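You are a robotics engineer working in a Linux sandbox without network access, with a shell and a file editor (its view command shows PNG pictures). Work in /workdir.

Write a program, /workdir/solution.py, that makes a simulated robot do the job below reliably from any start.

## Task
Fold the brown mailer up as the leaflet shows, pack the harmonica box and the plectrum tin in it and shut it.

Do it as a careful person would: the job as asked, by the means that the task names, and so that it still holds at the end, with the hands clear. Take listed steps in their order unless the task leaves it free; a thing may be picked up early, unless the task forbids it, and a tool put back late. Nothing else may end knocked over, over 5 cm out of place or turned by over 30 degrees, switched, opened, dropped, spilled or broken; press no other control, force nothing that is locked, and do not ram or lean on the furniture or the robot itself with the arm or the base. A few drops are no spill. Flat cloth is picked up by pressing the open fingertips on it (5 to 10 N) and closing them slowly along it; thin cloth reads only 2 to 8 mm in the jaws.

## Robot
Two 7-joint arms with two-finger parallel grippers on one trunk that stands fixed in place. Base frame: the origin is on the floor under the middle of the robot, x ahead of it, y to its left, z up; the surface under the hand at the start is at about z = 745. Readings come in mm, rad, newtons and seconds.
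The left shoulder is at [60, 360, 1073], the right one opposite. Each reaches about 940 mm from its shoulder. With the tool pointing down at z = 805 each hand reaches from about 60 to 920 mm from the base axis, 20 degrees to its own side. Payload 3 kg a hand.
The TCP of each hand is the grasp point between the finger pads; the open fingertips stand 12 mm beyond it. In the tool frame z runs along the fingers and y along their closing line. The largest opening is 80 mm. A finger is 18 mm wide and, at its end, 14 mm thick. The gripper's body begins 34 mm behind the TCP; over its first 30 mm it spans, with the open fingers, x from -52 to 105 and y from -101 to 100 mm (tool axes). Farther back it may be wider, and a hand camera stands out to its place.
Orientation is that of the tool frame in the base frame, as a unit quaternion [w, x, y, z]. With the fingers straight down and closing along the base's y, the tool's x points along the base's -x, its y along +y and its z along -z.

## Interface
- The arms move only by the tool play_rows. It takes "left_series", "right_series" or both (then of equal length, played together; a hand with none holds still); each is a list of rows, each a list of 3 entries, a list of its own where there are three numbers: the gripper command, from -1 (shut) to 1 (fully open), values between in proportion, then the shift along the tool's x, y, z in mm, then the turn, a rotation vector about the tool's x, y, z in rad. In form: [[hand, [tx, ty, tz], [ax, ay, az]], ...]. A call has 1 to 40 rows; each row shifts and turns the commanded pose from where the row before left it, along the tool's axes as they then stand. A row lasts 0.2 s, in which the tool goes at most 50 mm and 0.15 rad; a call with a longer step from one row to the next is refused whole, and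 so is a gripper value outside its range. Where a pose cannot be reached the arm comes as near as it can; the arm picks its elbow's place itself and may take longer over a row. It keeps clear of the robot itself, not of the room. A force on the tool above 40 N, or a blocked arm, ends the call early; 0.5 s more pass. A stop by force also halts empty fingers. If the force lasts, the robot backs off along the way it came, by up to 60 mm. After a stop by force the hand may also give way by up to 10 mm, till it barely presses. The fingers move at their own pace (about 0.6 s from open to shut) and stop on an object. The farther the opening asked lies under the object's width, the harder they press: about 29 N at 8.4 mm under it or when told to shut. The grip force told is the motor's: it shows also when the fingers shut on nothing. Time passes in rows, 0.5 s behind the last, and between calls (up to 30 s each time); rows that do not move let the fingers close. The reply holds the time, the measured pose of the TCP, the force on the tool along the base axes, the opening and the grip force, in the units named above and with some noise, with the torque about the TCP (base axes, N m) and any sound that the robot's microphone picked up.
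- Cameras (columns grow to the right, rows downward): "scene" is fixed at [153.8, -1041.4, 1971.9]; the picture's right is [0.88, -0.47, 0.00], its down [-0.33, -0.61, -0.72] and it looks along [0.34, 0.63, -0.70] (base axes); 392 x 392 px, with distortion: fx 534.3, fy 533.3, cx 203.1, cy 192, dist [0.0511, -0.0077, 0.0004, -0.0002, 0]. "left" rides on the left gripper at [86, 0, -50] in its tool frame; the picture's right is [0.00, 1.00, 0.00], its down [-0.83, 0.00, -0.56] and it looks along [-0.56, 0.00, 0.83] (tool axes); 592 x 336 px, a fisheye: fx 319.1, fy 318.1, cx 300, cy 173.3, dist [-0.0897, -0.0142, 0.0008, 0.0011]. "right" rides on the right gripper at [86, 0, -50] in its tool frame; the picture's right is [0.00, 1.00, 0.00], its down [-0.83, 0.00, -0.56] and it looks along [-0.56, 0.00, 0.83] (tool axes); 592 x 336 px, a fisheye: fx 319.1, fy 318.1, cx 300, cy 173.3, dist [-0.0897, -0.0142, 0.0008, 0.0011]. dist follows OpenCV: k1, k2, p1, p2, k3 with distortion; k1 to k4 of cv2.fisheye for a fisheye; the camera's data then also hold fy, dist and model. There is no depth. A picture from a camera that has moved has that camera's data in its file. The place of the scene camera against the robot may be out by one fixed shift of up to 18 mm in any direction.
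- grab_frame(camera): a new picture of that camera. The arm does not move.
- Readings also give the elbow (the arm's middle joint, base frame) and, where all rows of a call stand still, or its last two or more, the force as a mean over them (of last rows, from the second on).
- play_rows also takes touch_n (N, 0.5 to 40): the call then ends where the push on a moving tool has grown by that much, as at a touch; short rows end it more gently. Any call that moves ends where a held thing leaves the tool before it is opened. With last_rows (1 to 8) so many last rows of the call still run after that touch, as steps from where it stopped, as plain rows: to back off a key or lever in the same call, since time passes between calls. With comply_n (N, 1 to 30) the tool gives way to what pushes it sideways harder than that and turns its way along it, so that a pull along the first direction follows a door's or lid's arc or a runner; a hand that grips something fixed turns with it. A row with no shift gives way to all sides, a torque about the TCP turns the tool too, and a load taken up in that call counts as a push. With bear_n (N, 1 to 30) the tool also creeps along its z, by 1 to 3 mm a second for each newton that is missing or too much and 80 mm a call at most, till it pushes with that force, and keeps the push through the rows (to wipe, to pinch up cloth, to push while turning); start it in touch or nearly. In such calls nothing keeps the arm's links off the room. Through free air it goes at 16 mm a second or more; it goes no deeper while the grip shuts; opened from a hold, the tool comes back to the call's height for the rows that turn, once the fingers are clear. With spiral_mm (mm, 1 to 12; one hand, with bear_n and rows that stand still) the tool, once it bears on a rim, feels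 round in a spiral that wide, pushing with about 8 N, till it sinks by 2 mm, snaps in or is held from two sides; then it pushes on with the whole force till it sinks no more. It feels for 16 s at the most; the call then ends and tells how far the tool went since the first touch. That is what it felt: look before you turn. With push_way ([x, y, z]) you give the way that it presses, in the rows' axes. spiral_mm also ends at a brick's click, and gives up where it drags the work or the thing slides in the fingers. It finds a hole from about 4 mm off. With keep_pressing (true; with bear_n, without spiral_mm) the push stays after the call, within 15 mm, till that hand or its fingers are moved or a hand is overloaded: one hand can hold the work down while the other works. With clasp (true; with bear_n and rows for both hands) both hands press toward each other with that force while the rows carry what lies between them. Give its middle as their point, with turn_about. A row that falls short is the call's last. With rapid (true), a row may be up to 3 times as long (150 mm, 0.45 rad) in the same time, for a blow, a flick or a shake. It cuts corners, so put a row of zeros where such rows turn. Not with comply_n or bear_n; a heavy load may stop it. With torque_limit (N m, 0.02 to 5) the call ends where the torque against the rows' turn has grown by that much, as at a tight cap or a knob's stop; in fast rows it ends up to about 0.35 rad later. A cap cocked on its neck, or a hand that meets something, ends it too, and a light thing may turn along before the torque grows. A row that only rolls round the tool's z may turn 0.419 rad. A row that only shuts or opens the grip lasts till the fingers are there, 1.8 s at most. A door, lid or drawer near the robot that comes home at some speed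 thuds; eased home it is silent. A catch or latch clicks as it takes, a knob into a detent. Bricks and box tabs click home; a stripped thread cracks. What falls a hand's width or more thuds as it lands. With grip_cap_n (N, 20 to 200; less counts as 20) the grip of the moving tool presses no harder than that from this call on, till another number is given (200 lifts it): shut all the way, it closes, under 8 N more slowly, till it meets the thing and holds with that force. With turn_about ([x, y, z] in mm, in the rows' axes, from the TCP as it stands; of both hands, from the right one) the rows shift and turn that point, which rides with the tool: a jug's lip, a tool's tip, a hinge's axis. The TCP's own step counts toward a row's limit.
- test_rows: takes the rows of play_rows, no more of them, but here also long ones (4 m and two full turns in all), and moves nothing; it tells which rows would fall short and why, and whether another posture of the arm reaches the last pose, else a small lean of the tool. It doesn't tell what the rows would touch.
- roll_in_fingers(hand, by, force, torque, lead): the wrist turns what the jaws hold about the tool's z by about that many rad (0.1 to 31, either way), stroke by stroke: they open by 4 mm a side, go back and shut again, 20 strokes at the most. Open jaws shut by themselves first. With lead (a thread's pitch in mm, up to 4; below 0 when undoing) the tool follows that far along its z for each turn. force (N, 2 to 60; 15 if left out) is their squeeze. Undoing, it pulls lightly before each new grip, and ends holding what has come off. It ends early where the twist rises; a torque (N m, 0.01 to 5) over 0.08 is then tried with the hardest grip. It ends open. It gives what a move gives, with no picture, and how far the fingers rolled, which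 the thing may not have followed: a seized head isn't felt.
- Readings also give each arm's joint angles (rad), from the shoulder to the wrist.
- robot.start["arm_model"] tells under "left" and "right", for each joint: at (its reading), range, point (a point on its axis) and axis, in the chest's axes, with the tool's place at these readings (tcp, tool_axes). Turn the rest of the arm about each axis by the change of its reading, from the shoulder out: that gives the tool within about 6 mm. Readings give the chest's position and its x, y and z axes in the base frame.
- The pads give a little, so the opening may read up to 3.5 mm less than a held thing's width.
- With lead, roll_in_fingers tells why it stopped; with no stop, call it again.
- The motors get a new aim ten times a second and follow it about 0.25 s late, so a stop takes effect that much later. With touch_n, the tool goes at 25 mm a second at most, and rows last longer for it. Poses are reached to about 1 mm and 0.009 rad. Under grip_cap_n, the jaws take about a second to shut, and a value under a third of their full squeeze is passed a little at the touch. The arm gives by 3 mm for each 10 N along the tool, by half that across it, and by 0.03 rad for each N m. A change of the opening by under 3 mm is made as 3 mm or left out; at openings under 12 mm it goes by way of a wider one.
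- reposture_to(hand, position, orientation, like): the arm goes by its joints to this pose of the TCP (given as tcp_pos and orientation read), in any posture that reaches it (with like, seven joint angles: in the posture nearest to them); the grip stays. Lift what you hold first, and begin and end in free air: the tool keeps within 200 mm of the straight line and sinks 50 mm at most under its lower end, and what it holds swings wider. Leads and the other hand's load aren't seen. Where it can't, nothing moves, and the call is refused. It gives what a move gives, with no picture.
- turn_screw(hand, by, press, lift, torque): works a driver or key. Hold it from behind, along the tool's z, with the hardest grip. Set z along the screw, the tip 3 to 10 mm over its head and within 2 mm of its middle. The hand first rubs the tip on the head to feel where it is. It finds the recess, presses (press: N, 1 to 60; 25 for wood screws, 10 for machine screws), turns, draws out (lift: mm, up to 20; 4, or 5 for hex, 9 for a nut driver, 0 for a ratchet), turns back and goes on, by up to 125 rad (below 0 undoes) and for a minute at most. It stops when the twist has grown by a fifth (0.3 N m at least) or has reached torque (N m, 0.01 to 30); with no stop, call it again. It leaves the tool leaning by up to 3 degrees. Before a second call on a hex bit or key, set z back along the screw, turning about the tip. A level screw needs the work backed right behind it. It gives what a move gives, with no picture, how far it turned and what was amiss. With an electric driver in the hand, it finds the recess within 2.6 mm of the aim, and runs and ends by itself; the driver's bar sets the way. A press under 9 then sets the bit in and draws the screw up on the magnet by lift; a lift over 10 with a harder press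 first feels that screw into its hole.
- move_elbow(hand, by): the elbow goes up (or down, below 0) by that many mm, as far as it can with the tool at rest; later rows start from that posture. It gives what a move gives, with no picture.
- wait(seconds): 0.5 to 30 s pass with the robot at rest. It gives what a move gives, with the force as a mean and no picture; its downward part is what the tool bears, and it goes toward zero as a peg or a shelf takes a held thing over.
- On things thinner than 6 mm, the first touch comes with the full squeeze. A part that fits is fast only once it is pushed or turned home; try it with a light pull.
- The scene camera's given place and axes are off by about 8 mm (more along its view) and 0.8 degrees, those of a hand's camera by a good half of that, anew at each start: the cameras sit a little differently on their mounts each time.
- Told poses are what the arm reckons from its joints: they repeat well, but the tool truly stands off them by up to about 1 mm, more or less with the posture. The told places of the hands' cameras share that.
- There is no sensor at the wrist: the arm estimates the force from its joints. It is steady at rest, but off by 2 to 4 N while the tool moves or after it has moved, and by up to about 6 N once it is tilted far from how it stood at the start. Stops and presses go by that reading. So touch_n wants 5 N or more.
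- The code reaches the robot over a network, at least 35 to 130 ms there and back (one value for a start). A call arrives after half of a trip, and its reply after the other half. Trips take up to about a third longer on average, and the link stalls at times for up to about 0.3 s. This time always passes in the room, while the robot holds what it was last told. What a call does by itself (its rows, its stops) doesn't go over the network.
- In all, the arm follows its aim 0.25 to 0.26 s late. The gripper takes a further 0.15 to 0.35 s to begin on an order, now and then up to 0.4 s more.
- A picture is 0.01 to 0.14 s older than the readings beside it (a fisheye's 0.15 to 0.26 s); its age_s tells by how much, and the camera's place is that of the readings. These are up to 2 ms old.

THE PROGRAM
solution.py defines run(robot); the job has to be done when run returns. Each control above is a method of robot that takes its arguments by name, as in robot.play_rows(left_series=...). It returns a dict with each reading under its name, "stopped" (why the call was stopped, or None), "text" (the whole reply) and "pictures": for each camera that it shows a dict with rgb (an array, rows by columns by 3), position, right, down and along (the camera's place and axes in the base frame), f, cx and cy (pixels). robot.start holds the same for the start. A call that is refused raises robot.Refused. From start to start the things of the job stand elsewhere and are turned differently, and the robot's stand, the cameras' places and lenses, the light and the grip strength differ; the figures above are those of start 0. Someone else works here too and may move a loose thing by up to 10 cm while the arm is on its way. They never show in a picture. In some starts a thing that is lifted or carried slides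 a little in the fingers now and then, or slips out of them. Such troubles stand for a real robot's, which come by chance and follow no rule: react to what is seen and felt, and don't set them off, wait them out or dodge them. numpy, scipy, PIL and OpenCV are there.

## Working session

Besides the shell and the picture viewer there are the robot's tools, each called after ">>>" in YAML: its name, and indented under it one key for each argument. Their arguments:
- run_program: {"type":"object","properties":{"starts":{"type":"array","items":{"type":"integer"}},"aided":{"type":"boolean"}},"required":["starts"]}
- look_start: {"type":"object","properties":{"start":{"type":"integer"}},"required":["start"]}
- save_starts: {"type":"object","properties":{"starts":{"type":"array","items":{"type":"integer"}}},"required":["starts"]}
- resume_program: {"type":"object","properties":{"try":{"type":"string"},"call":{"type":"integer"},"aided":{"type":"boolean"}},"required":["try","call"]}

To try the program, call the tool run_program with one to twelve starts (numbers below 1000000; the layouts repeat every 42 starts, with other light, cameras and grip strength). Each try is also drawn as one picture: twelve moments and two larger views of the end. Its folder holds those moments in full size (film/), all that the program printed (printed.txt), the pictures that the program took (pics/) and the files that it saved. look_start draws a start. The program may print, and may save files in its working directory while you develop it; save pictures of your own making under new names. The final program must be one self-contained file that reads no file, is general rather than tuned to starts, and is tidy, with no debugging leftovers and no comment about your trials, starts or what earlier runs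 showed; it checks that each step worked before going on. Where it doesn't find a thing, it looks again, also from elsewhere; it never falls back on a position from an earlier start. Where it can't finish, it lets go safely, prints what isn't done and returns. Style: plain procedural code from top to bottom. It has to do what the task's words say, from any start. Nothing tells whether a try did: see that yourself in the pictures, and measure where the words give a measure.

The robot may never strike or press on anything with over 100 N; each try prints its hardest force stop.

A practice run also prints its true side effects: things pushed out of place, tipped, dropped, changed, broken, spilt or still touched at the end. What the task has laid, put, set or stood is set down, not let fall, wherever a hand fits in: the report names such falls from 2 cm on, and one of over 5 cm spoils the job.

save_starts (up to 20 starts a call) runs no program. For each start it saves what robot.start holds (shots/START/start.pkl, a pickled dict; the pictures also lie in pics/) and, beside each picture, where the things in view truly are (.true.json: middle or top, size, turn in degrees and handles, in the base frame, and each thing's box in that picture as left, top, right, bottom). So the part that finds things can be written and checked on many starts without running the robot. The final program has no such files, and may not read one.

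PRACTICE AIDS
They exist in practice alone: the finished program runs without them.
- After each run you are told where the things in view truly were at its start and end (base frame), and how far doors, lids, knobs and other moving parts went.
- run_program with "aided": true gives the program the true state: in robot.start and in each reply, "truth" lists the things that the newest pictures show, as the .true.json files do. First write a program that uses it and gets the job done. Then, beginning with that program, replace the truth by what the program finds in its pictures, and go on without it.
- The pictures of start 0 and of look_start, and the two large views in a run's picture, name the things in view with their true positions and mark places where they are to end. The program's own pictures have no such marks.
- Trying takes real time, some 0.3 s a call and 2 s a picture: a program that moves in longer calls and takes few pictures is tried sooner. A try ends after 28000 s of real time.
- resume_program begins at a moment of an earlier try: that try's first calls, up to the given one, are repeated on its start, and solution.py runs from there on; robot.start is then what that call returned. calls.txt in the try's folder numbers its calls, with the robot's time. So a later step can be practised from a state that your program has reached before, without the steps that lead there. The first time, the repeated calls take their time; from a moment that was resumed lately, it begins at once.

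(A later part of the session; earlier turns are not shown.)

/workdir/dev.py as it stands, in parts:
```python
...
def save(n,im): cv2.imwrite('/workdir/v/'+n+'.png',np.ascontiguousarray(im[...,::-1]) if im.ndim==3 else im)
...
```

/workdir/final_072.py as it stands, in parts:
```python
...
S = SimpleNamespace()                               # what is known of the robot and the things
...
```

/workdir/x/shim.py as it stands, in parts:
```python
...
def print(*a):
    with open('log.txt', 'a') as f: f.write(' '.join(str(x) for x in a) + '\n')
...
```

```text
truly, at the end (base frame, mm): brown mailer left wall top middle [476.0, 146.0, 810.0], turned to 88.4 degrees (shut 90.0, open 0.0); brown mailer right wall top middle [483.0, -25.0, 810.0], turned to 87.5 degrees (shut 90.0, open 0.0); brown mailer left lid wing middle [477.0, 136.0, 785.0], turned to 94.4 degrees (shut 90.0, open 0.0); brown mailer left outer wall middle [476.0, 149.0, 778.0], turned to 89.6 degrees (shut 90.0, open 0.0); brown mailer right lid wing middle [483.0, -15.0, 785.0], turned to 94.4 degrees (shut 90.0, open 0.0); brown mailer left inner wall middle [476.0, 142.0, 779.0], turned to 91.0 degrees (shut 90.0, open 0.0); brown mailer right outer wall middle [484.0, -28.0, 778.0], turned to 89.6 degrees (shut 90.0, open 0.0); brown mailer right inner wall middle [483.0, -21.0, 779.0], turned to 91.8 degrees (shut 90.0, open 0.0); brown mailer lid middle [480.0, 60.0, 809.0], turned to 89.9 degrees (shut 90.0, open 0.0); brown mailer tuck flap middle [426.0, 58.0, 780.0], turned to 89.7 degrees (shut 90.0, open 0.0); brown mailer front wall middle [423.0, 58.0, 778.0], turned to 89.2 degrees (shut 90.0, open 0.0); brown mailer back wall middle [535.0, 63.0, 778.0], turned to 91.1 degrees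 (shut 90.0, open 0.0); reel nut middle [490.0, -355.0, 752.0], turned -90.0 degrees; reel table middle [565.0, -370.0, 752.0], turned -90.0 degrees; roller cap middle [510.0, -450.0, 751.0], turned -90.0 degrees; guide roller middle [575.0, -450.0, 754.0], turned -90.0 degrees
truly, parts that move: brown mailer left front ear turns from 90 (shut) to 0 (open) degrees: -0 at the start, -0 to 155.4 on the way, 89.5 at the end; brown mailer left inner wall turns from 90 (shut) to 0 (open) degrees: 0 at the start, -0.7 to 109.7 on the way, 91 at the end; brown mailer left wall top turns from 90 (shut) to 0 (open) degrees: 0 at the start, -0.9 to 99.1 on the way, 88.4 at the end; brown mailer left outer wall turns from 90 (shut) to 0 (open) degrees: -0 at the start, -3.1 to 90.5 on the way, 89.6 at the end; brown mailer right back ear turns from 90 (shut) to 0 (open) degrees: 0 at the start, -0.9 to 170.6 on the way, 89.5 at the end; brown mailer right lid wing turns from 90 (shut) to 0 (open) degrees: 0 at the start, 0 to 172 on the way, 94.4 at the end; brown mailer front wall turns from 90 (shut) to 0 (open) degrees: 0 at the start, -6.7 to 122.5 on the way, 89.2 at the end; brown mailer right inner wall turns from 90 (shut) to 0 (open) degrees: 0 at the start, -0.8 to 111.7 on the way, 91.8 at the end
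The mailer is folded, packed and shut.

start 287626: the program ran to its end; ended at 714 s after 318 calls; force stops 0; side effects: none; picture: runs/072_start287626/film.png
truly, at the start (base frame, mm): brown mailer middle [578.0, -31.0, 746.0], turned -97.0 degrees; harmonica box middle [758.0, 193.0, 756.0], turned 110.0 degrees; brown mailer inside top [582.0, -31.0, 748.0], turned -97.0 degrees; plectrum tin middle [680.0, -277.0, 754.0], turned -81.0 degrees; brown mailer left inner wall middle [600.0, 157.0, 746.0], turned to 0.0 degrees (shut 90.0, open 0.0); brown mailer left wall top middle [596.0, 123.0, 746.0], turned to 0.0 degrees (shut 90.0, open 0.0); brown mailer left outer wall middle [592.0, 88.0, 746.0], turned to -0.0 degrees (shut 90.0, open 0.0); reel table middle [565.0, -470.0, 752.0], turned -90.0 degrees; brown mailer right inner wall middle [556.0, -219.0, 746.0], turned to 0.0 degrees (shut 90.0, open 0.0); brown mailer left back ear middle [677.0, 68.0, 746.0], turned to 0.0 degrees (shut 90.0, open 0.0); reel nut middle [490.0, -455.0, 752.0], turned -90.0 degrees; brown mailer left front ear middle [504.0, 88.0, 746.0], turned to -0.0 degrees (shut 90.0, open 0.0); brown mailer right wall top middle [560.0, -185.0, 746.0], turned to 0.0 degrees (shut 90.0, open 0.0); empty reel middle [690.0, -502.0, 750.0], turned -90.0 degrees; guide roller middle [575.0, -550.0, 754.0], turned -90.0 degrees; brown mailer right outer wall middle [564.0, -150.0, 746.0], turned to -0.0 degrees (shut 90.0, open 0.0)
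truly, at the end (base frame, mm): brown mailer left wall top middle [475.0, 88.0, 810.0], turned to 88.5 degrees (shut 90.0, open 0.0); brown mailer right wall top middle [486.0, -83.0, 810.0], turned to 87.8 degrees (shut 90.0, open 0.0); brown mailer left lid wing middle [476.0, 78.0, 785.0], turned to 94.2 degrees (shut 90.0, open 0.0); brown mailer left outer wall middle [475.0, 91.0, 778.0], turned to 89.6 degrees (shut 90.0, open 0.0); brown mailer left inner wall middle [476.0, 84.0, 779.0], turned to 90.8 degrees (shut 90.0, open 0.0); brown mailer right lid wing middle [486.0, -73.0, 785.0], turned to 93.3 degrees (shut 90.0, open 0.0); brown mailer right outer wall middle [486.0, -86.0, 778.0], turned to 89.6 degrees (shut 90.0, open 0.0); brown mailer right inner wall middle [486.0, -79.0, 779.0], turned to 91.5 degrees (shut 90.0, open 0.0); brown mailer lid middle [481.0, 2.0, 809.0], turned to 89.8 degrees (shut 90.0, open 0.0); brown mailer tuck flap middle [427.0, -1.0, 780.0], turned to 89.8 degrees (shut 90.0, open 0.0); brown mailer front wall middle [424.0, -1.0, 778.0], turned to 89.2 degrees (shut 90.0, open 0.0); brown mailer back wall middle [536.0, 6.0, 778.0], turned to 91.1 degrees (shut 90.0, open 0.0); reel nut middle [490.0, -455.0, 752.0], turned -90.0 degrees; reel table middle [565.0, -470.0, 752.0], turned -90.0 degrees; playback head middle [440.0, -535.0, 765.0], turned -90.0 degrees; roller cap middle [510.0, -550.0, 751.0], turned -90.0 degrees
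truly, parts that move: brown mailer left inner wall turns from 90 (shut) to 0 (open) degrees: 0 at the start, -0.8 to 110.3 on the way, 90.8 at the end; brown mailer left wall top turns from 90 (shut) to 0 (open) degrees: 0 at the start, -1 to 99.4 on the way, 88.5 at the end; brown mailer left outer wall turns from 90 (shut) to 0 (open) degrees: -0 at the start, -3.3 to 90.5 on the way, 89.6 at the end; brown mailer right inner wall turns from 90 (shut) to 0 (open) degrees: 0 at the start, -0.8 to 110.7 on the way, 91.5 at the end; brown mailer left back ear turns from 90 (shut) to 0 (open) degrees: 0 at the start, -1.2 to 172 on the way, 89.5 at the end; brown mailer left front ear turns from 90 (shut) to 0 (open) degrees: -0 at the start, -0 to 155.6 on the way, 89.5 at the end; brown mailer right wall top turns from 90 (shut) to 0 (open) degrees: 0 at the start, -1.1 to 93.6 on the way, 87.8 at the end; brown mailer right outer wall turns from 90 (shut) to 0 (open) degrees: -0 at the start, -3.4 to 90.5 on the way, 89.6 at the end
The mailer is folded, packed and shut.

start 687387: the program ran to its end; ended at 774 s after 355 calls; force stops 0; side effects: none; picture: runs/072_start687387/film.png
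truly, at the start (base frame, mm): brown mailer middle [530.0, 52.0, 746.0], turned -92.0 degrees; harmonica box middle [702.0, 238.0, 756.0], turned 51.0 degrees; brown mailer inside top [534.0, 52.0, 748.0], turned -92.0 degrees; plectrum tin middle [644.0, -212.0, 754.0], turned -36.0 degrees; brown mailer right inner wall middle [523.0, -137.0, 746.0], turned to 0.0 degrees (shut 90.0, open 0.0); brown mailer right back ear middle [613.0, -61.0, 746.0], turned to 0.0 degrees (shut 90.0, open 0.0); brown mailer right wall top middle [525.0, -103.0, 746.0], turned to 0.0 degrees (shut 90.0, open 0.0); brown mailer right outer wall middle [526.0, -68.0, 746.0], turned to -0.0 degrees (shut 90.0, open 0.0); brown mailer right lid wing middle [701.0, -54.0, 746.0], turned to 0.0 degrees (shut 90.0, open 0.0); brown mailer right front ear middle [440.0, -55.0, 746.0], turned to -0.0 degrees (shut 90.0, open 0.0); brown mailer back wall middle [618.0, 49.0, 746.0], turned to -0.0 degrees (shut 90.0, open 0.0); brown mailer left inner wall middle [537.0, 241.0, 746.0], turned to 0.0 degrees (shut 90.0, open 0.0); brown mailer left front ear middle [448.0, 165.0, 746.0], turned to -0.0 degrees (shut 90.0, open 0.0); brown mailer left wall top middle [536.0, 207.0, 746.0], turned to 0.0 degrees (shut 90.0, open 0.0); brown mailer lid middle [705.0, 46.0, 746.0], turned to -0.0 degrees (shut 90.0, open 0.0); brown mailer left outer wall middle [535.0, 172.0, 746.0], turned to -0.0 degrees (shut 90.0, open 0.0)
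truly, at the end (base frame, mm): brown mailer left wall top middle [477.0, 87.0, 810.0], turned to 89.1 degrees (shut 90.0, open 0.0); brown mailer right wall top middle [490.0, -83.0, 810.0], turned to 87.4 degrees (shut 90.0, open 0.0); brown mailer left lid wing middle [478.0, 77.0, 786.0], turned to 94.4 degrees (shut 90.0, open 0.0); brown mailer left outer wall middle [476.0, 90.0, 778.0], turned to 89.6 degrees (shut 90.0, open 0.0); brown mailer right lid wing middle [490.0, -74.0, 786.0], turned to 93.8 degrees (shut 90.0, open 0.0); brown mailer left inner wall middle [477.0, 83.0, 779.0], turned to 90.2 degrees (shut 90.0, open 0.0); brown mailer right outer wall middle [491.0, -87.0, 778.0], turned to 89.6 degrees (shut 90.0, open 0.0); brown mailer right inner wall middle [490.0, -80.0, 779.0], turned to 92.0 degrees (shut 90.0, open 0.0); brown mailer lid middle [484.0, 2.0, 809.0], turned to 89.6 degrees (shut 90.0, open 0.0); brown mailer tuck flap middle [430.0, -3.0, 780.0], turned to 90.0 degrees (shut 90.0, open 0.0); brown mailer front wall middle [427.0, -3.0, 778.0], turned to 89.2 degrees (shut 90.0, open 0.0); brown mailer back wall middle [539.0, 6.0, 778.0], turned to 91.1 degrees (shut 90.0, open 0.0); reel nut middle [440.0, -405.0, 752.0], turned -90.0 degrees; reel table middle [515.0, -420.0, 752.0], turned -90.0 degrees; playback head middle [390.0, -485.0, 765.0], turned -90.0 degrees; roller cap middle [460.0, -500.0, 751.0], turned -90.0 degrees
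truly, parts that move: brown mailer right inner wall turns from 90 (shut) to 0 (open) degrees: 0 at the start, -0.7 to 112.1 on the way, 92 at the end; brown mailer right back ear turns from 90 (shut) to 0 (open) degrees: 0 at the start, -1 to 171.9 on the way, 89.5 at the end; brown mailer right wall top turns from 90 (shut) to 0 (open) degrees: 0 at the start, -0.9 to 90.8 on the way, 87.4 at the end; brown mailer right outer wall turns from 90 (shut) to 0 (open) degrees: -0 at the start, -2.9 to 90.5 on the way, 89.6 at the end; brown mailer right lid wing turns from 90 (shut) to 0 (open) degrees: 0 at the start, 0 to 172 on the way, 93.8 at the end; brown mailer right front ear turns from 90 (shut) to 0 (open) degrees: -0 at the start, -0 to 153.1 on the way, 89.5 at the end; brown mailer back wall turns from 90 (shut) to 0 (open) degrees: -0 at the start, -3.7 to 135.2 on the way, 91.1 at the end; brown mailer left inner wall turns from 90 (shut) to 0 (open) degrees: 0 at the start, -0.6 to 104.8 on the way, 90.2 at the end
The mailer is folded, packed and shut.

start 735977: the program ran to its end; ended at 758 s after 325 calls; force stops 0; side effects: none; picture: runs/072_start735977/film.png
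truly, at the start (base frame, mm): brown mailer middle [596.0, 87.0, 746.0], turned 131.0 degrees; harmonica box middle [713.0, 281.0, 756.0], turned -70.0 degrees; brown mailer inside top [593.0, 85.0, 748.0], turned 131.0 degrees; plectrum tin middle [701.0, -198.0, 754.0], turned 138.0 degrees; brown mailer left lid wing middle [531.0, -103.0, 746.0], turned to 0.0 degrees (shut 90.0, open 0.0); brown mailer right inner wall middle [472.0, 230.0, 746.0], turned to 0.0 degrees (shut 90.0, open 0.0); brown mailer left back ear middle [604.0, -52.0, 746.0], turned to 0.0 degrees (shut 90.0, open 0.0); brown mailer right wall top middle [494.0, 204.0, 746.0], turned to 0.0 degrees (shut 90.0, open 0.0); brown mailer right front ear middle [589.0, 227.0, 746.0], turned to -0.0 degrees (shut 90.0, open 0.0); brown mailer right outer wall middle [517.0, 178.0, 746.0], turned to -0.0 degrees (shut 90.0, open 0.0); brown mailer lid middle [465.0, -28.0, 746.0], turned to -0.0 degrees (shut 90.0, open 0.0); brown mailer left wall top middle [698.0, -29.0, 746.0], turned to 0.0 degrees (shut 90.0, open 0.0); brown mailer left inner wall middle [721.0, -55.0, 746.0], turned to 0.0 degrees (shut 90.0, open 0.0); brown mailer left outer wall middle [675.0, -3.0, 746.0], turned to -0.0 degrees (shut 90.0, open 0.0); brown mailer tuck flap middle [403.0, -82.0, 746.0], turned to -0.0 degrees (shut 90.0, open 0.0); brown mailer back wall middle [530.0, 29.0, 746.0], turned to -0.0 degrees (shut 90.0, open 0.0)
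truly, at the end (base frame, mm): brown mailer left wall top middle [476.0, 148.0, 810.0], turned to 89.6 degrees (shut 90.0, open 0.0); brown mailer right wall top middle [492.0, -22.0, 810.0], turned to 87.7 degrees (shut 90.0, open 0.0); brown mailer left lid wing middle [477.0, 138.0, 786.0], turned to 94.8 degrees (shut 90.0, open 0.0); brown mailer left outer wall middle [476.0, 151.0, 778.0], turned to 89.6 degrees (shut 90.0, open 0.0); brown mailer left inner wall middle [477.0, 144.0, 779.0], turned to 89.7 degrees (shut 90.0, open 0.0); brown mailer right lid wing middle [492.0, -12.0, 786.0], turned to 93.4 degrees (shut 90.0, open 0.0); brown mailer right outer wall middle [493.0, -25.0, 778.0], turned to 89.6 degrees (shut 90.0, open 0.0); brown mailer right inner wall middle [492.0, -18.0, 779.0], turned to 91.7 degrees (shut 90.0, open 0.0); brown mailer lid middle [485.0, 63.0, 809.0], turned to 89.4 degrees (shut 90.0, open 0.0); brown mailer tuck flap middle [431.0, 58.0, 780.0], turned to 90.2 degrees (shut 90.0, open 0.0); brown mailer front wall middle [428.0, 58.0, 778.0], turned to 89.2 degrees (shut 90.0, open 0.0); brown mailer back wall middle [540.0, 68.0, 778.0], turned to 91.1 degrees (shut 90.0, open 0.0); reel nut middle [440.0, -355.0, 752.0], turned -90.0 degrees; reel table middle [515.0, -370.0, 752.0], turned -90.0 degrees; empty reel middle [640.0, -402.0, 750.0], turned -90.0 degrees; guide roller middle [525.0, -450.0, 754.0], turned -90.0 degrees
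truly, parts that move: brown mailer left lid wing turns from 90 (shut) to 0 (open) degrees: 0 at the start, -0.2 to 172 on the way, 94.8 at the end; brown mailer right inner wall turns from 90 (shut) to 0 (open) degrees: 0 at the start, -0.6 to 109.1 on the way, 91.7 at the end; brown mailer left back ear turns from 90 (shut) to 0 (open) degrees: 0 at the start, -1.1 to 172 on the way, 89.5 at the end; brown mailer right wall top turns from 90 (shut) to 0 (open) degrees: 0 at the start, -0.7 to 90.3 on the way, 87.7 at the end; brown mailer right front ear turns from 90 (shut) to 0 (open) degrees: -0 at the start, -0 to 152.6 on the way, 89.5 at the end; brown mailer right outer wall turns from 90 (shut) to 0 (open) degrees: -0 at the start, -2.4 to 90.5 on the way, 89.6 at the end; brown mailer lid turns from 90 (shut) to 0 (open) degrees: -0 at the start, -104.8 to 89.4 on the way, 89.4 at the end; brown mailer left wall top turns from 90 (shut) to 0 (open) degrees: 0 at the start, -0.9 to 99 on the way, 89.6 at the end
The mailer is folded, packed and shut.

start 592697: the program ran to its end; ended at 742 s after 334 calls; force stops 1, the hardest at 40 N; side effects: none; picture: runs/072_start592697/film.png
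truly, at the start (base frame, mm): brown mailer middle [579.0, 69.0, 746.0], turned -110.0 degrees; harmonica box middle [710.0, 283.0, 756.0], turned 118.0 degrees; brown mailer inside top [583.0, 68.0, 748.0], turned -110.0 degrees; plectrum tin middle [716.0, -222.0, 754.0], turned -76.0 degrees; brown mailer right inner wall middle [515.0, -109.0, 746.0], turned to 0.0 degrees (shut 90.0, open 0.0); brown mailer left front ear middle [536.0, 202.0, 746.0], turned to -0.0 degrees (shut 90.0, open 0.0); brown mailer right back ear middle [623.0, -64.0, 746.0], turned to 0.0 degrees (shut 90.0, open 0.0); brown mailer right lid wing middle [709.0, -85.0, 746.0], turned to 0.0 degrees (shut 90.0, open 0.0); brown mailer right wall top middle [526.0, -77.0, 746.0], turned to 0.0 degrees (shut 90.0, open 0.0); brown mailer right outer wall middle [538.0, -44.0, 746.0], turned to -0.0 degrees (shut 90.0, open 0.0); reel table middle [565.0, -370.0, 752.0], turned -90.0 degrees; brown mailer left inner wall middle [644.0, 247.0, 746.0], turned to 0.0 degrees (shut 90.0, open 0.0); brown mailer left wall top middle [633.0, 214.0, 746.0], turned to 0.0 degrees (shut 90.0, open 0.0); brown mailer left outer wall middle [621.0, 182.0, 746.0], turned to -0.0 degrees (shut 90.0, open 0.0); reel nut middle [490.0, -355.0, 752.0], turned -90.0 degrees; brown mailer front wall middle [497.0, 99.0, 746.0], turned to 0.0 degrees (shut 90.0, open 0.0)
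truly, at the end (base frame, mm): brown mailer left wall top middle [484.0, 140.0, 810.0], turned to 89.0 degrees (shut 90.0, open 0.0); brown mailer right wall top middle [479.0, -30.0, 810.0], turned to 87.6 degrees (shut 90.0, open 0.0); brown mailer left lid wing middle [484.0, 130.0, 785.0], turned to 93.5 degrees (shut 90.0, open 0.0); brown mailer left outer wall middle [484.0, 143.0, 778.0], turned to 89.6 degrees (shut 90.0, open 0.0); brown mailer left inner wall middle [483.0, 136.0, 779.0], turned to 90.3 degrees (shut 90.0, open 0.0); brown mailer right outer wall middle [479.0, -34.0, 778.0], turned to 89.6 degrees (shut 90.0, open 0.0); brown mailer right lid wing middle [480.0, -20.0, 785.0], turned to 94.5 degrees (shut 90.0, open 0.0); brown mailer right inner wall middle [479.0, -26.0, 779.0], turned to 91.7 degrees (shut 90.0, open 0.0); brown mailer lid middle [482.0, 55.0, 808.0], turned to 90.6 degrees (shut 90.0, open 0.0); brown mailer tuck flap middle [428.0, 56.0, 778.0], turned to 89.0 degrees (shut 90.0, open 0.0); brown mailer front wall middle [425.0, 56.0, 778.0], turned to 89.2 degrees (shut 90.0, open 0.0); brown mailer back wall middle [537.0, 54.0, 778.0], turned to 91.1 degrees (shut 90.0, open 0.0); reel nut middle [490.0, -355.0, 752.0], turned -90.0 degrees; reel table middle [565.0, -370.0, 752.0], turned -90.0 degrees; playback head middle [440.0, -435.0, 765.0], turned -90.0 degrees; roller cap middle [510.0, -450.0, 751.0], turned -90.0 degrees
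truly, parts that move: brown mailer right inner wall turns from 90 (shut) to 0 (open) degrees: 0 at the start, 0 to 114.3 on the way, 91.7 at the end; brown mailer left front ear turns from 90 (shut) to 0 (open) degrees: -0 at the start, -0 to 153.2 on the way, 89.5 at the end; brown mailer right back ear turns from 90 (shut) to 0 (open) degrees: 0 at the start, -0.8 to 170 on the way, 89.5 at the end; brown mailer right lid wing turns from 90 (shut) to 0 (open) degrees: 0 at the start, 0 to 172 on the way, 94.5 at the end; brown mailer right wall top turns from 90 (shut) to 0 (open) degrees: 0 at the start, -0.2 to 90.8 on the way, 87.6 at the end; brown mailer right outer wall turns from 90 (shut) to 0 (open) degrees: -0 at the start, -2.1 to 90.5 on the way, 89.6 at the end; brown mailer left inner wall turns from 90 (shut) to 0 (open) degrees: 0 at the start, -0.5 to 103.9 on the way, 90.3 at the end; brown mailer left wall top turns from 90 (shut) to 0 (open) degrees: 0 at the start, -0.7 to 99.3 on the way, 89 at the end
The mailer is folded, packed and shut.

start 436543: the program ran to its end; ended at 721 s after 329 calls; force stops 1, the hardest at 40 N; side effects: none; picture: runs/072_start436543/film.png
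truly, at the start (base frame, mm): brown mailer middle [551.0, -89.0, 746.0], turned -74.0 degrees; harmonica box middle [807.0, 258.0, 756.0], turned -166.0 degrees; brown mailer inside top [554.0, -87.0, 748.0], turned -74.0 degrees; plectrum tin middle [789.0, -241.0, 754.0], turned -99.0 degrees; brown mailer right inner wall middle [603.0, -270.0, 746.0], turned to 0.0 degrees (shut 90.0, open 0.0); brown mailer right wall top middle [593.0, -237.0, 746.0], turned to 0.0 degrees (shut 90.0, open 0.0); reel table middle [565.0, -420.0, 752.0], turned -90.0 degrees; brown mailer right outer wall middle [584.0, -204.0, 746.0], turned to -0.0 degrees (shut 90.0, open 0.0); empty reel middle [690.0, -452.0, 750.0], turned -90.0 degrees; reel nut middle [490.0, -405.0, 752.0], turned -90.0 degrees; brown mailer right back ear middle [664.0, -170.0, 746.0], turned to 0.0 degrees (shut 90.0, open 0.0); brown mailer right front ear middle [498.0, -218.0, 746.0], turned to -0.0 degrees (shut 90.0, open 0.0); guide roller middle [575.0, -500.0, 754.0], turned -90.0 degrees; roller cap middle [510.0, -500.0, 751.0], turned -90.0 degrees; brown mailer right lid wing middle [746.0, -137.0, 746.0], turned to 0.0 degrees (shut 90.0, open 0.0); playback head middle [440.0, -485.0, 765.0], turned -90.0 degrees
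truly, at the end (base frame, mm): brown mailer left wall top middle [478.0, 90.0, 810.0], turned to 90.3 degrees (shut 90.0, open 0.0); brown mailer right wall top middle [481.0, -81.0, 810.0], turned to 89.0 degrees (shut 90.0, open 0.0); brown mailer left lid wing middle [479.0, 79.0, 785.0], turned to 95.3 degrees (shut 90.0, open 0.0); brown mailer left outer wall middle [478.0, 93.0, 778.0], turned to 89.6 degrees (shut 90.0, open 0.0); brown mailer left inner wall middle [478.0, 86.0, 778.0], turned to 89.0 degrees (shut 90.0, open 0.0); brown mailer right lid wing middle [481.0, -71.0, 785.0], turned to 93.9 degrees (shut 90.0, open 0.0); brown mailer right outer wall middle [481.0, -84.0, 778.0], turned to 89.6 degrees (shut 90.0, open 0.0); brown mailer right inner wall middle [481.0, -77.0, 779.0], turned to 90.3 degrees (shut 90.0, open 0.0); brown mailer lid middle [480.0, 4.0, 808.0], turned to 90.1 degrees (shut 90.0, open 0.0); brown mailer tuck flap middle [426.0, 4.0, 779.0], turned to 89.5 degrees (shut 90.0, open 0.0); brown mailer front wall middle [423.0, 3.0, 778.0], turned to 89.2 degrees (shut 90.0, open 0.0); brown mailer back wall middle [535.0, 5.0, 778.0], turned to 91.1 degrees (shut 90.0, open 0.0); reel nut middle [490.0, -405.0, 752.0], turned -90.0 degrees; reel table middle [565.0, -420.0, 752.0], turned -90.0 degrees; playback head middle [440.0, -485.0, 765.0], turned -90.0 degrees; roller cap middle [510.0, -500.0, 751.0], turned -90.0 degrees
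truly, parts that move: brown mailer right inner wall turns from 90 (shut) to 0 (open) degrees: 0 at the start, 0 to 106.8 on the way, 90.3 at the end; brown mailer right wall top turns from 90 (shut) to 0 (open) degrees: 0 at the start, -0.1 to 99.4 on the way, 89 at the end; brown mailer right outer wall turns from 90 (shut) to 0 (open) degrees: -0 at the start, -2.8 to 90.5 on the way, 89.6 at the end; brown mailer right back ear turns from 90 (shut) to 0 (open) degrees: 0 at the start, -0.8 to 171 on the way, 89.5 at the end; brown mailer right front ear turns from 90 (shut) to 0 (open) degrees: -0 at the start, -0 to 152.3 on the way, 89.5 at the end; brown mailer right lid wing turns from 90 (shut) to 0 (open) degrees: 0 at the start, 0 to 172 on the way, 93.9 at the end; brown mailer front wall turns from 90 (shut) to 0 (open) degrees: 0 at the start, -6.2 to 122.3 on the way, 89.2 at the end; brown mailer left inner wall turns from 90 (shut) to 0 (open) degrees: 0 at the start, 0 to 105.2 on the way, 89 at the end
The mailer is folded, packed and shut.

start 644976: the program ran to its end; ended at 725 s after 328 calls; force stops 0; side effects: none; picture: runs/072_start644976/film.png
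truly, at the start (base frame, mm): brown mailer middle [581.0, 8.0, 746.0], turned -81.0 degrees; harmonica box middle [685.0, 299.0, 756.0], turned -53.0 degrees; brown mailer inside top [585.0, 8.0, 748.0], turned -81.0 degrees; plectrum tin middle [746.0, -193.0, 754.0], turned -114.0 degrees; brown mailer right inner wall middle [610.0, -179.0, 746.0], turned to 0.0 degrees (shut 90.0, open 0.0); brown mailer right wall top middle [605.0, -145.0, 746.0], turned to 0.0 degrees (shut 90.0, open 0.0); brown mailer right outer wall middle [600.0, -111.0, 746.0], turned to -0.0 degrees (shut 90.0, open 0.0); brown mailer right front ear middle [512.0, -114.0, 746.0], turned to -0.0 degrees (shut 90.0, open 0.0); brown mailer right back ear middle [684.0, -88.0, 746.0], turned to 0.0 degrees (shut 90.0, open 0.0); brown mailer left inner wall middle [553.0, 195.0, 746.0], turned to 0.0 degrees (shut 90.0, open 0.0); brown mailer right lid wing middle [769.0, -65.0, 746.0], turned to 0.0 degrees (shut 90.0, open 0.0); brown mailer left wall top middle [558.0, 161.0, 746.0], turned to 0.0 degrees (shut 90.0, open 0.0); brown mailer front wall middle [495.0, -6.0, 746.0], turned to 0.0 degrees (shut 90.0, open 0.0); brown mailer back wall middle [669.0, 21.0, 746.0], turned to -0.0 degrees (shut 90.0, open 0.0); reel nut middle [540.0, -405.0, 752.0], turned -90.0 degrees; reel table middle [615.0, -420.0, 752.0], turned -90.0 degrees
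truly, at the end (base frame, mm): brown mailer left wall top middle [520.0, 91.0, 810.0], turned to 88.9 degrees (shut 90.0, open 0.0); brown mailer right wall top middle [525.0, -80.0, 810.0], turned to 87.9 degrees (shut 90.0, open 0.0); brown mailer left lid wing middle [521.0, 81.0, 785.0], turned to 94.4 degrees (shut 90.0, open 0.0); brown mailer left outer wall middle [519.0, 94.0, 778.0], turned to 89.6 degrees (shut 90.0, open 0.0); brown mailer right lid wing middle [525.0, -70.0, 785.0], turned to 94.6 degrees (shut 90.0, open 0.0); brown mailer right outer wall middle [525.0, -83.0, 778.0], turned to 89.6 degrees (shut 90.0, open 0.0); brown mailer left inner wall middle [520.0, 87.0, 779.0], turned to 90.4 degrees (shut 90.0, open 0.0); brown mailer right inner wall middle [525.0, -76.0, 779.0], turned to 91.5 degrees (shut 90.0, open 0.0); brown mailer lid middle [523.0, 6.0, 808.0], turned to 90.5 degrees (shut 90.0, open 0.0); brown mailer tuck flap middle [469.0, 4.0, 779.0], turned to 89.1 degrees (shut 90.0, open 0.0); brown mailer front wall middle [465.0, 4.0, 778.0], turned to 89.3 degrees (shut 90.0, open 0.0); brown mailer back wall middle [578.0, 7.0, 778.0], turned to 90.7 degrees (shut 90.0, open 0.0); reel nut middle [540.0, -405.0, 752.0], turned -90.0 degrees; reel table middle [615.0, -420.0, 752.0], turned -90.0 degrees; playback head middle [490.0, -485.0, 765.0], turned -90.0 degrees; roller cap middle [560.0, -500.0, 751.0], turned -90.0 degrees
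truly, parts that move: brown mailer right inner wall turns from 90 (shut) to 0 (open) degrees: 0 at the start, -0.6 to 111.2 on the way, 91.5 at the end; brown mailer right wall top turns from 90 (shut) to 0 (open) degrees: 0 at the start, -0.8 to 91.3 on the way, 87.9 at the end; brown mailer right outer wall turns from 90 (shut) to 0 (open) degrees: -0 at the start, -2.8 to 90.5 on the way, 89.6 at the end; brown mailer right front ear turns from 90 (shut) to 0 (open) degrees: -0 at the start, -0 to 152.7 on the way, 89.5 at the end; brown mailer right back ear turns from 90 (shut) to 0 (open) degrees: 0 at the start, -0.7 to 171.5 on the way, 89.5 at the end; brown mailer left inner wall turns from 90 (shut) to 0 (open) degrees: 0 at the start, -0.5 to 110.3 on the way, 90.4 at the end; brown mailer right lid wing turns from 90 (shut) to 0 (open) degrees: 0 at the start, 0 to 172 on the way, 94.6 at the end; brown mailer left wall top turns from 90 (shut) to 0 (open) degrees: 0 at the start, -0.8 to 99.1 on the way, 88.9 at the end
The mailer is folded, packed and shut.
```

```bash
cd /workdir; d=runs/072_start90635; ls $d $d/film; ls $d/pics | tr '\n' ' '; awk '{printf "%s:%s:%s ", $1,$2,substr($4,1,4)}' $d/calls.txt; for e in runs/072_*; do echo $e; cat $e/printed.txt | cut -c1-120; done
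```

```text
runs/072_start90635:
calls.txt
film
film.png
pics
printed.txt
solution.py

runs/072_start90635/film:
00_0s.png
01_23s.png
02_42s.png
03_67s.png
04_85s.png
05_104s.png
06_123s.png
07_147s.png
08_177s.png
09_220s.png
10_262s.png
11_306s.png
000_left.json 000_left.png 000_right.json 000_right.png 000_scene.json 000_scene.png 002_left.json 002_left.png 003_right.json 003_right.png 006_left.json 006_left.png 007_right.json 007_right.png 011_left.json 011_left.png 027_left.json 027_left.png 028_right.json 028_right.png 039_left.json 039_left.png 040_right.json 040_right.png 056_left.json 056_left.png 058_right.json 058_right.png 104_right.json 104_right.png 123_left.json 123_left.png 124_right.json 124_right.png 147_right.json 147_right.png 161_right.json 161_right.png 171_right.json 171_right.png 185_right.json 185_right.png 1:2.4:play 2:2.5:grab 3:2.7:grab 4:6.7:play 5:6.7:grab 6:6.9:grab 7:11.4:play 8:16.0:play 9:16.1:grab 10:17.9:play 11:19.7:play 12:23.3:play 13:28.3:play 14:29.7:play 15:31.7:play 16:32.8:play 17:35.4:repo 18:38.5:repo 19:40.2:repo 20:41.8:play 21:41.9:grab 22:42.0:grab 23:46.2:play 24:48.6:play 25:54.2:play 26:55.2:play 27:57.4:repo 28:59.5:repo 29:61.3:play 30:61.3:grab 31:61.5:grab 32:67.1:play 33:68.4:play 34:71.2:play 35:73.4:play 36:74.8:play 37:80.0:play 38:81.8:play 39:82.8:play 40:85.4:play 41:87.2:play 42:90.4:play 43:90.4:grab 44:90.6:grab 45:94.5:repo 46:98.0:repo 47:102.1:play 48:103.7:play 49:106.2:play 50:108.8:play 51:110.8:play 52:113.2:play 53:114.0:play 54:114.7:play 55:115.5:play 56:116.3:play 57:117.1:play 58:117.9:play 59:118.7:play 60:119.5:play 61:120.2:play 62:121.0:play 63:121.8:play 64:122.6:play 65:123.4:play 66:124.2:play 67:125.0:play 68:125.8:play 69:126.5:play 70:127.3:play 71:128.1:play 72:129.3:play 73:131.3:play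 74:133.6:repo 75:137.8:play 76:140.0:play 77:142.0:play 78:143.4:play 79:145.5:play 80:147.5:play 81:149.1:play 82:149.1:grab 83:151.6:play 84:155.1:repo 85:157.1:repo 86:161.1:play 87:162.7:play 88:165.3:play 89:167.7:play 90:169.8:play 91:171.4:play 92:173.6:play 93:175.6:play 94:176.8:play 95:179.0:play 96:181.0:play 97:183.6:play 98:183.6:grab 99:183.8:grab 100:186.6:repo 101:188.3:repo 102:192.3:play 103:193.9:play 104:197.0:play 105:199.6:play 106:201.8:play 107:204.2:play 108:206.1:play 109:208.5:play 110:209.7:repo 111:213.9:play 112:216.1:play 113:218.8:play 114:220.2:play 115:222.5:play 116:225.2:play 117:226.8:play 118:226.8:grab 119:230.1:repo 120:233.2:play 121:234.8:play 122:238.4:play 123:239.6:play 124:241.2:play 125:243.0:play 126:245.0:play 127:247.2:play 128:249.2:play 129:252.3:play 130:252.4:grab 131:255.2:repo 132:258.4:play 133:259.4:play 134:262.3:play 135:263.5:play 136:265.7:play 137:267.7:play 138:270.9:play 139:270.9:grab 140:273.8:repo 141:277.0:play 142:277.9:play 143:281.4:play 144:282.4:play 145:283.4:play 146:286.2:play 147:287.4:play 148:289.6:play 149:291.6:play 150:294.8:play 151:294.8:grab 152:296.7:play 153:298.8:play 154:300.8:play 155:302.0:play 156:304.2:play 157:306.2:play runs/072_start138269
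The mailer is folded, packed and shut.
runs/072_start287626
The mailer is folded, packed and shut.
runs/072_start436543
The mailer is folded, packed and shut.
runs/072_start516698
The mailer is folded, packed and shut.
runs/072_start592697
The mailer is folded, packed and shut.
runs/072_start644976
The mailer is folded, packed and shut.
runs/072_start687387
The mailer is folded, packed and shut.
runs/072_start735977
The mailer is folded, packed and shut.
runs/072_start758038
The mailer is folded, packed and shut.
runs/072_start780946
The mailer is folded, packed and shut.
runs/072_start86242
The mailer is folded, packed and shut.
runs/072_start90635
Trouble with the front: the front wall is not in the jaws
Trouble with the back: a move was cut short: stopped in row 3 (right hand): the force on the tool passed its limit at 40
Trouble with the back: a move was cut short: stopped in row 13 (right hand): the force on the tool passed its limit at 4
Trouble with the back: a move was cut short: stopped in row 3 (right hand): the force on the tool passed its limit at 40
Stopped: the back does not stay folded. Not done: folding the front and back walls up; folding the ears in; folding the 
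```

View /workdir/runs/072_start90635/film.png

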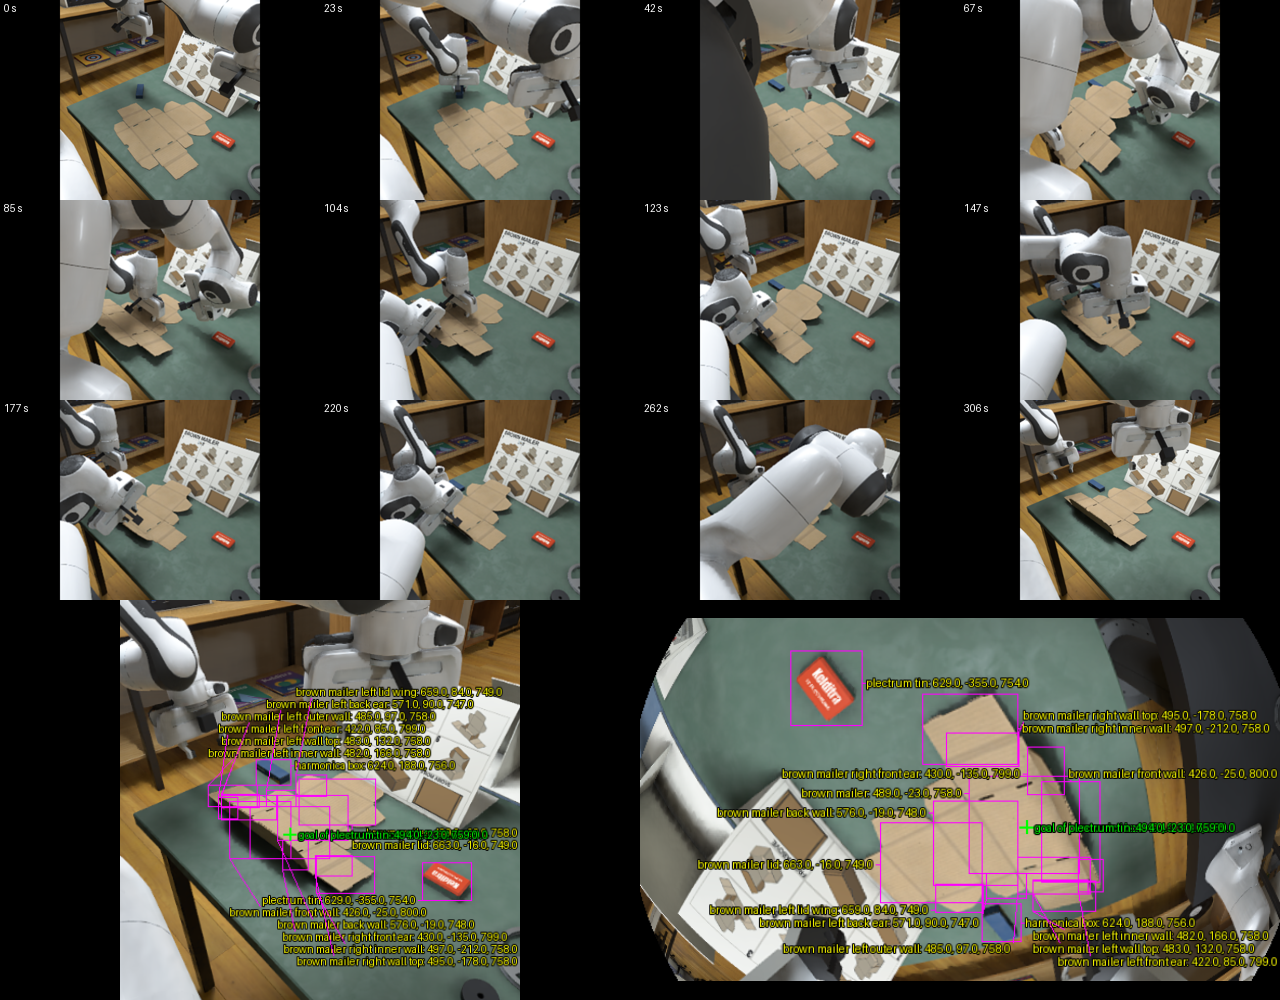

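```bash
cd /workdir && cat runs/072_start90635/pics/056_left.json | head -c 900; cat > /tmp/off.py <<'E'
import sys,json,glob,numpy as np
from PIL import Image
ns={}; exec(open('/workdir/final_072.py').read(),ns); S=ns['S']; np.set_printoptions(suppress=True,precision=1,linewidth=200)
def load(d,n):
    f=glob.glob('%s/pics/%03d_*.json'%(d,n))[0]; j=json.load(open(f)); j={k:(np.array(v) if isinstance(v,list) else v) for k,v in j.items()}
    j['rgb']=np.array(Image.open(f[:-4]+'png').convert('RGB')); return ns['make_view'](f.split('_')[-1][:-5],j)
def start(d,nums=(2,3,6,7)):
    S.green={}; S.mount=dict.fromkeys(ns['HANDS'],np.zeros(6)); S.items={}
    v=[load(d,n) for n in nums]; b=ns['find_blank'](v,.55); S.mailer=ns['calibrate'](v,b)
    green=ns['plan_view'](v,'table',0); S.top=ns['cover']([ns['GRID'][green&ns['blobs'](ns['shrink'](green|ns['footprint']('mailer'),1))[0]]])
    print(show())
def show(): return {k:round(float(v)) for k,v in S.mailer.items() if abs(v)>2}
E
cat > /tmp/o1.py <<'E'
exec(open('/tmp/off.py').read()); d='/workdir/runs/072_start90635'; start(d)
for p in ((27,28),(39,40)): S.mailer=ns['find_blank']([load(d,n) for n in p]); print(p,show())
S.mailer.update(x=460,back=22)
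for p,ch,st in (((56,58),{'back':(0,47),'tip':(0,30)},{}),((104,),{'front':(0,86),'tip':(0,30)},dict(front=61,tip=0)),((123,124),{'front':(0,86),'tip':(0,30)},dict(front=61)),((147,),{'front':(0,86),'tip':(0,30)},dict(front=61)),((161,),{'back':(0,97)},dict(back=72,tip=0))):
    S.mailer.update(st); print(p,ns['track']([load(d,n) for n in p],ch),show())
im=[Image.open(glob.glob(d+'/pics/%03d_*.png'%n)[0]) for n in (40,58,104,124,147,161)]
W=Image.new('RGB',(592*2,336*3))
for i,x in enumerate(im): W.paste(x,(592*(i%2),336*(i//2)))
W.save('/tmp/w.png')
E
python3 /tmp/o1.py
```

```text
{"position": [386.8, 235.2, 1058.2], "right": [0.8663, 0.4996, 0.0006], "down": [0.4124, -0.7159, 0.5635], "along": [0.282, -0.4879, -0.8261], "f": 319.1, "cx": 300.0, "cy": 173.3, "fy": 318.1, "dist": [-0.0897, -0.0142, 0.0008, 0.0011], "model": "fisheye", "age_s": 0.217}{'x': 454, 'y': -133, 'yaw': -98}
(27, 28) {'x': 454, 'y': -133, 'yaw': -98}
(39, 40) {'x': 357, 'y': -30, 'yaw': -90}
(56, 58) True {'x': 407, 'y': -30, 'yaw': -90, 'back': 18, 'tip': 19, 'front': 3, 'right front ear': 3, 'left front ear': 3}
(104,) True {'x': 458, 'y': -32, 'yaw': -90, 'back': 18, 'front': 42, 'left front ear': 3, 'left outer': 2}
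(123, 124) True {'x': 482, 'y': -26, 'yaw': -87, 'back': 12, 'front': 41}
(147,) True {'x': 483, 'y': -24, 'yaw': -87, 'back': 12, 'front': 62, 'left outer': 2}
(161,) True {'x': 485, 'y': -24, 'yaw': -87, 'back': 12, 'front': 63, 'left outer': 3}
```

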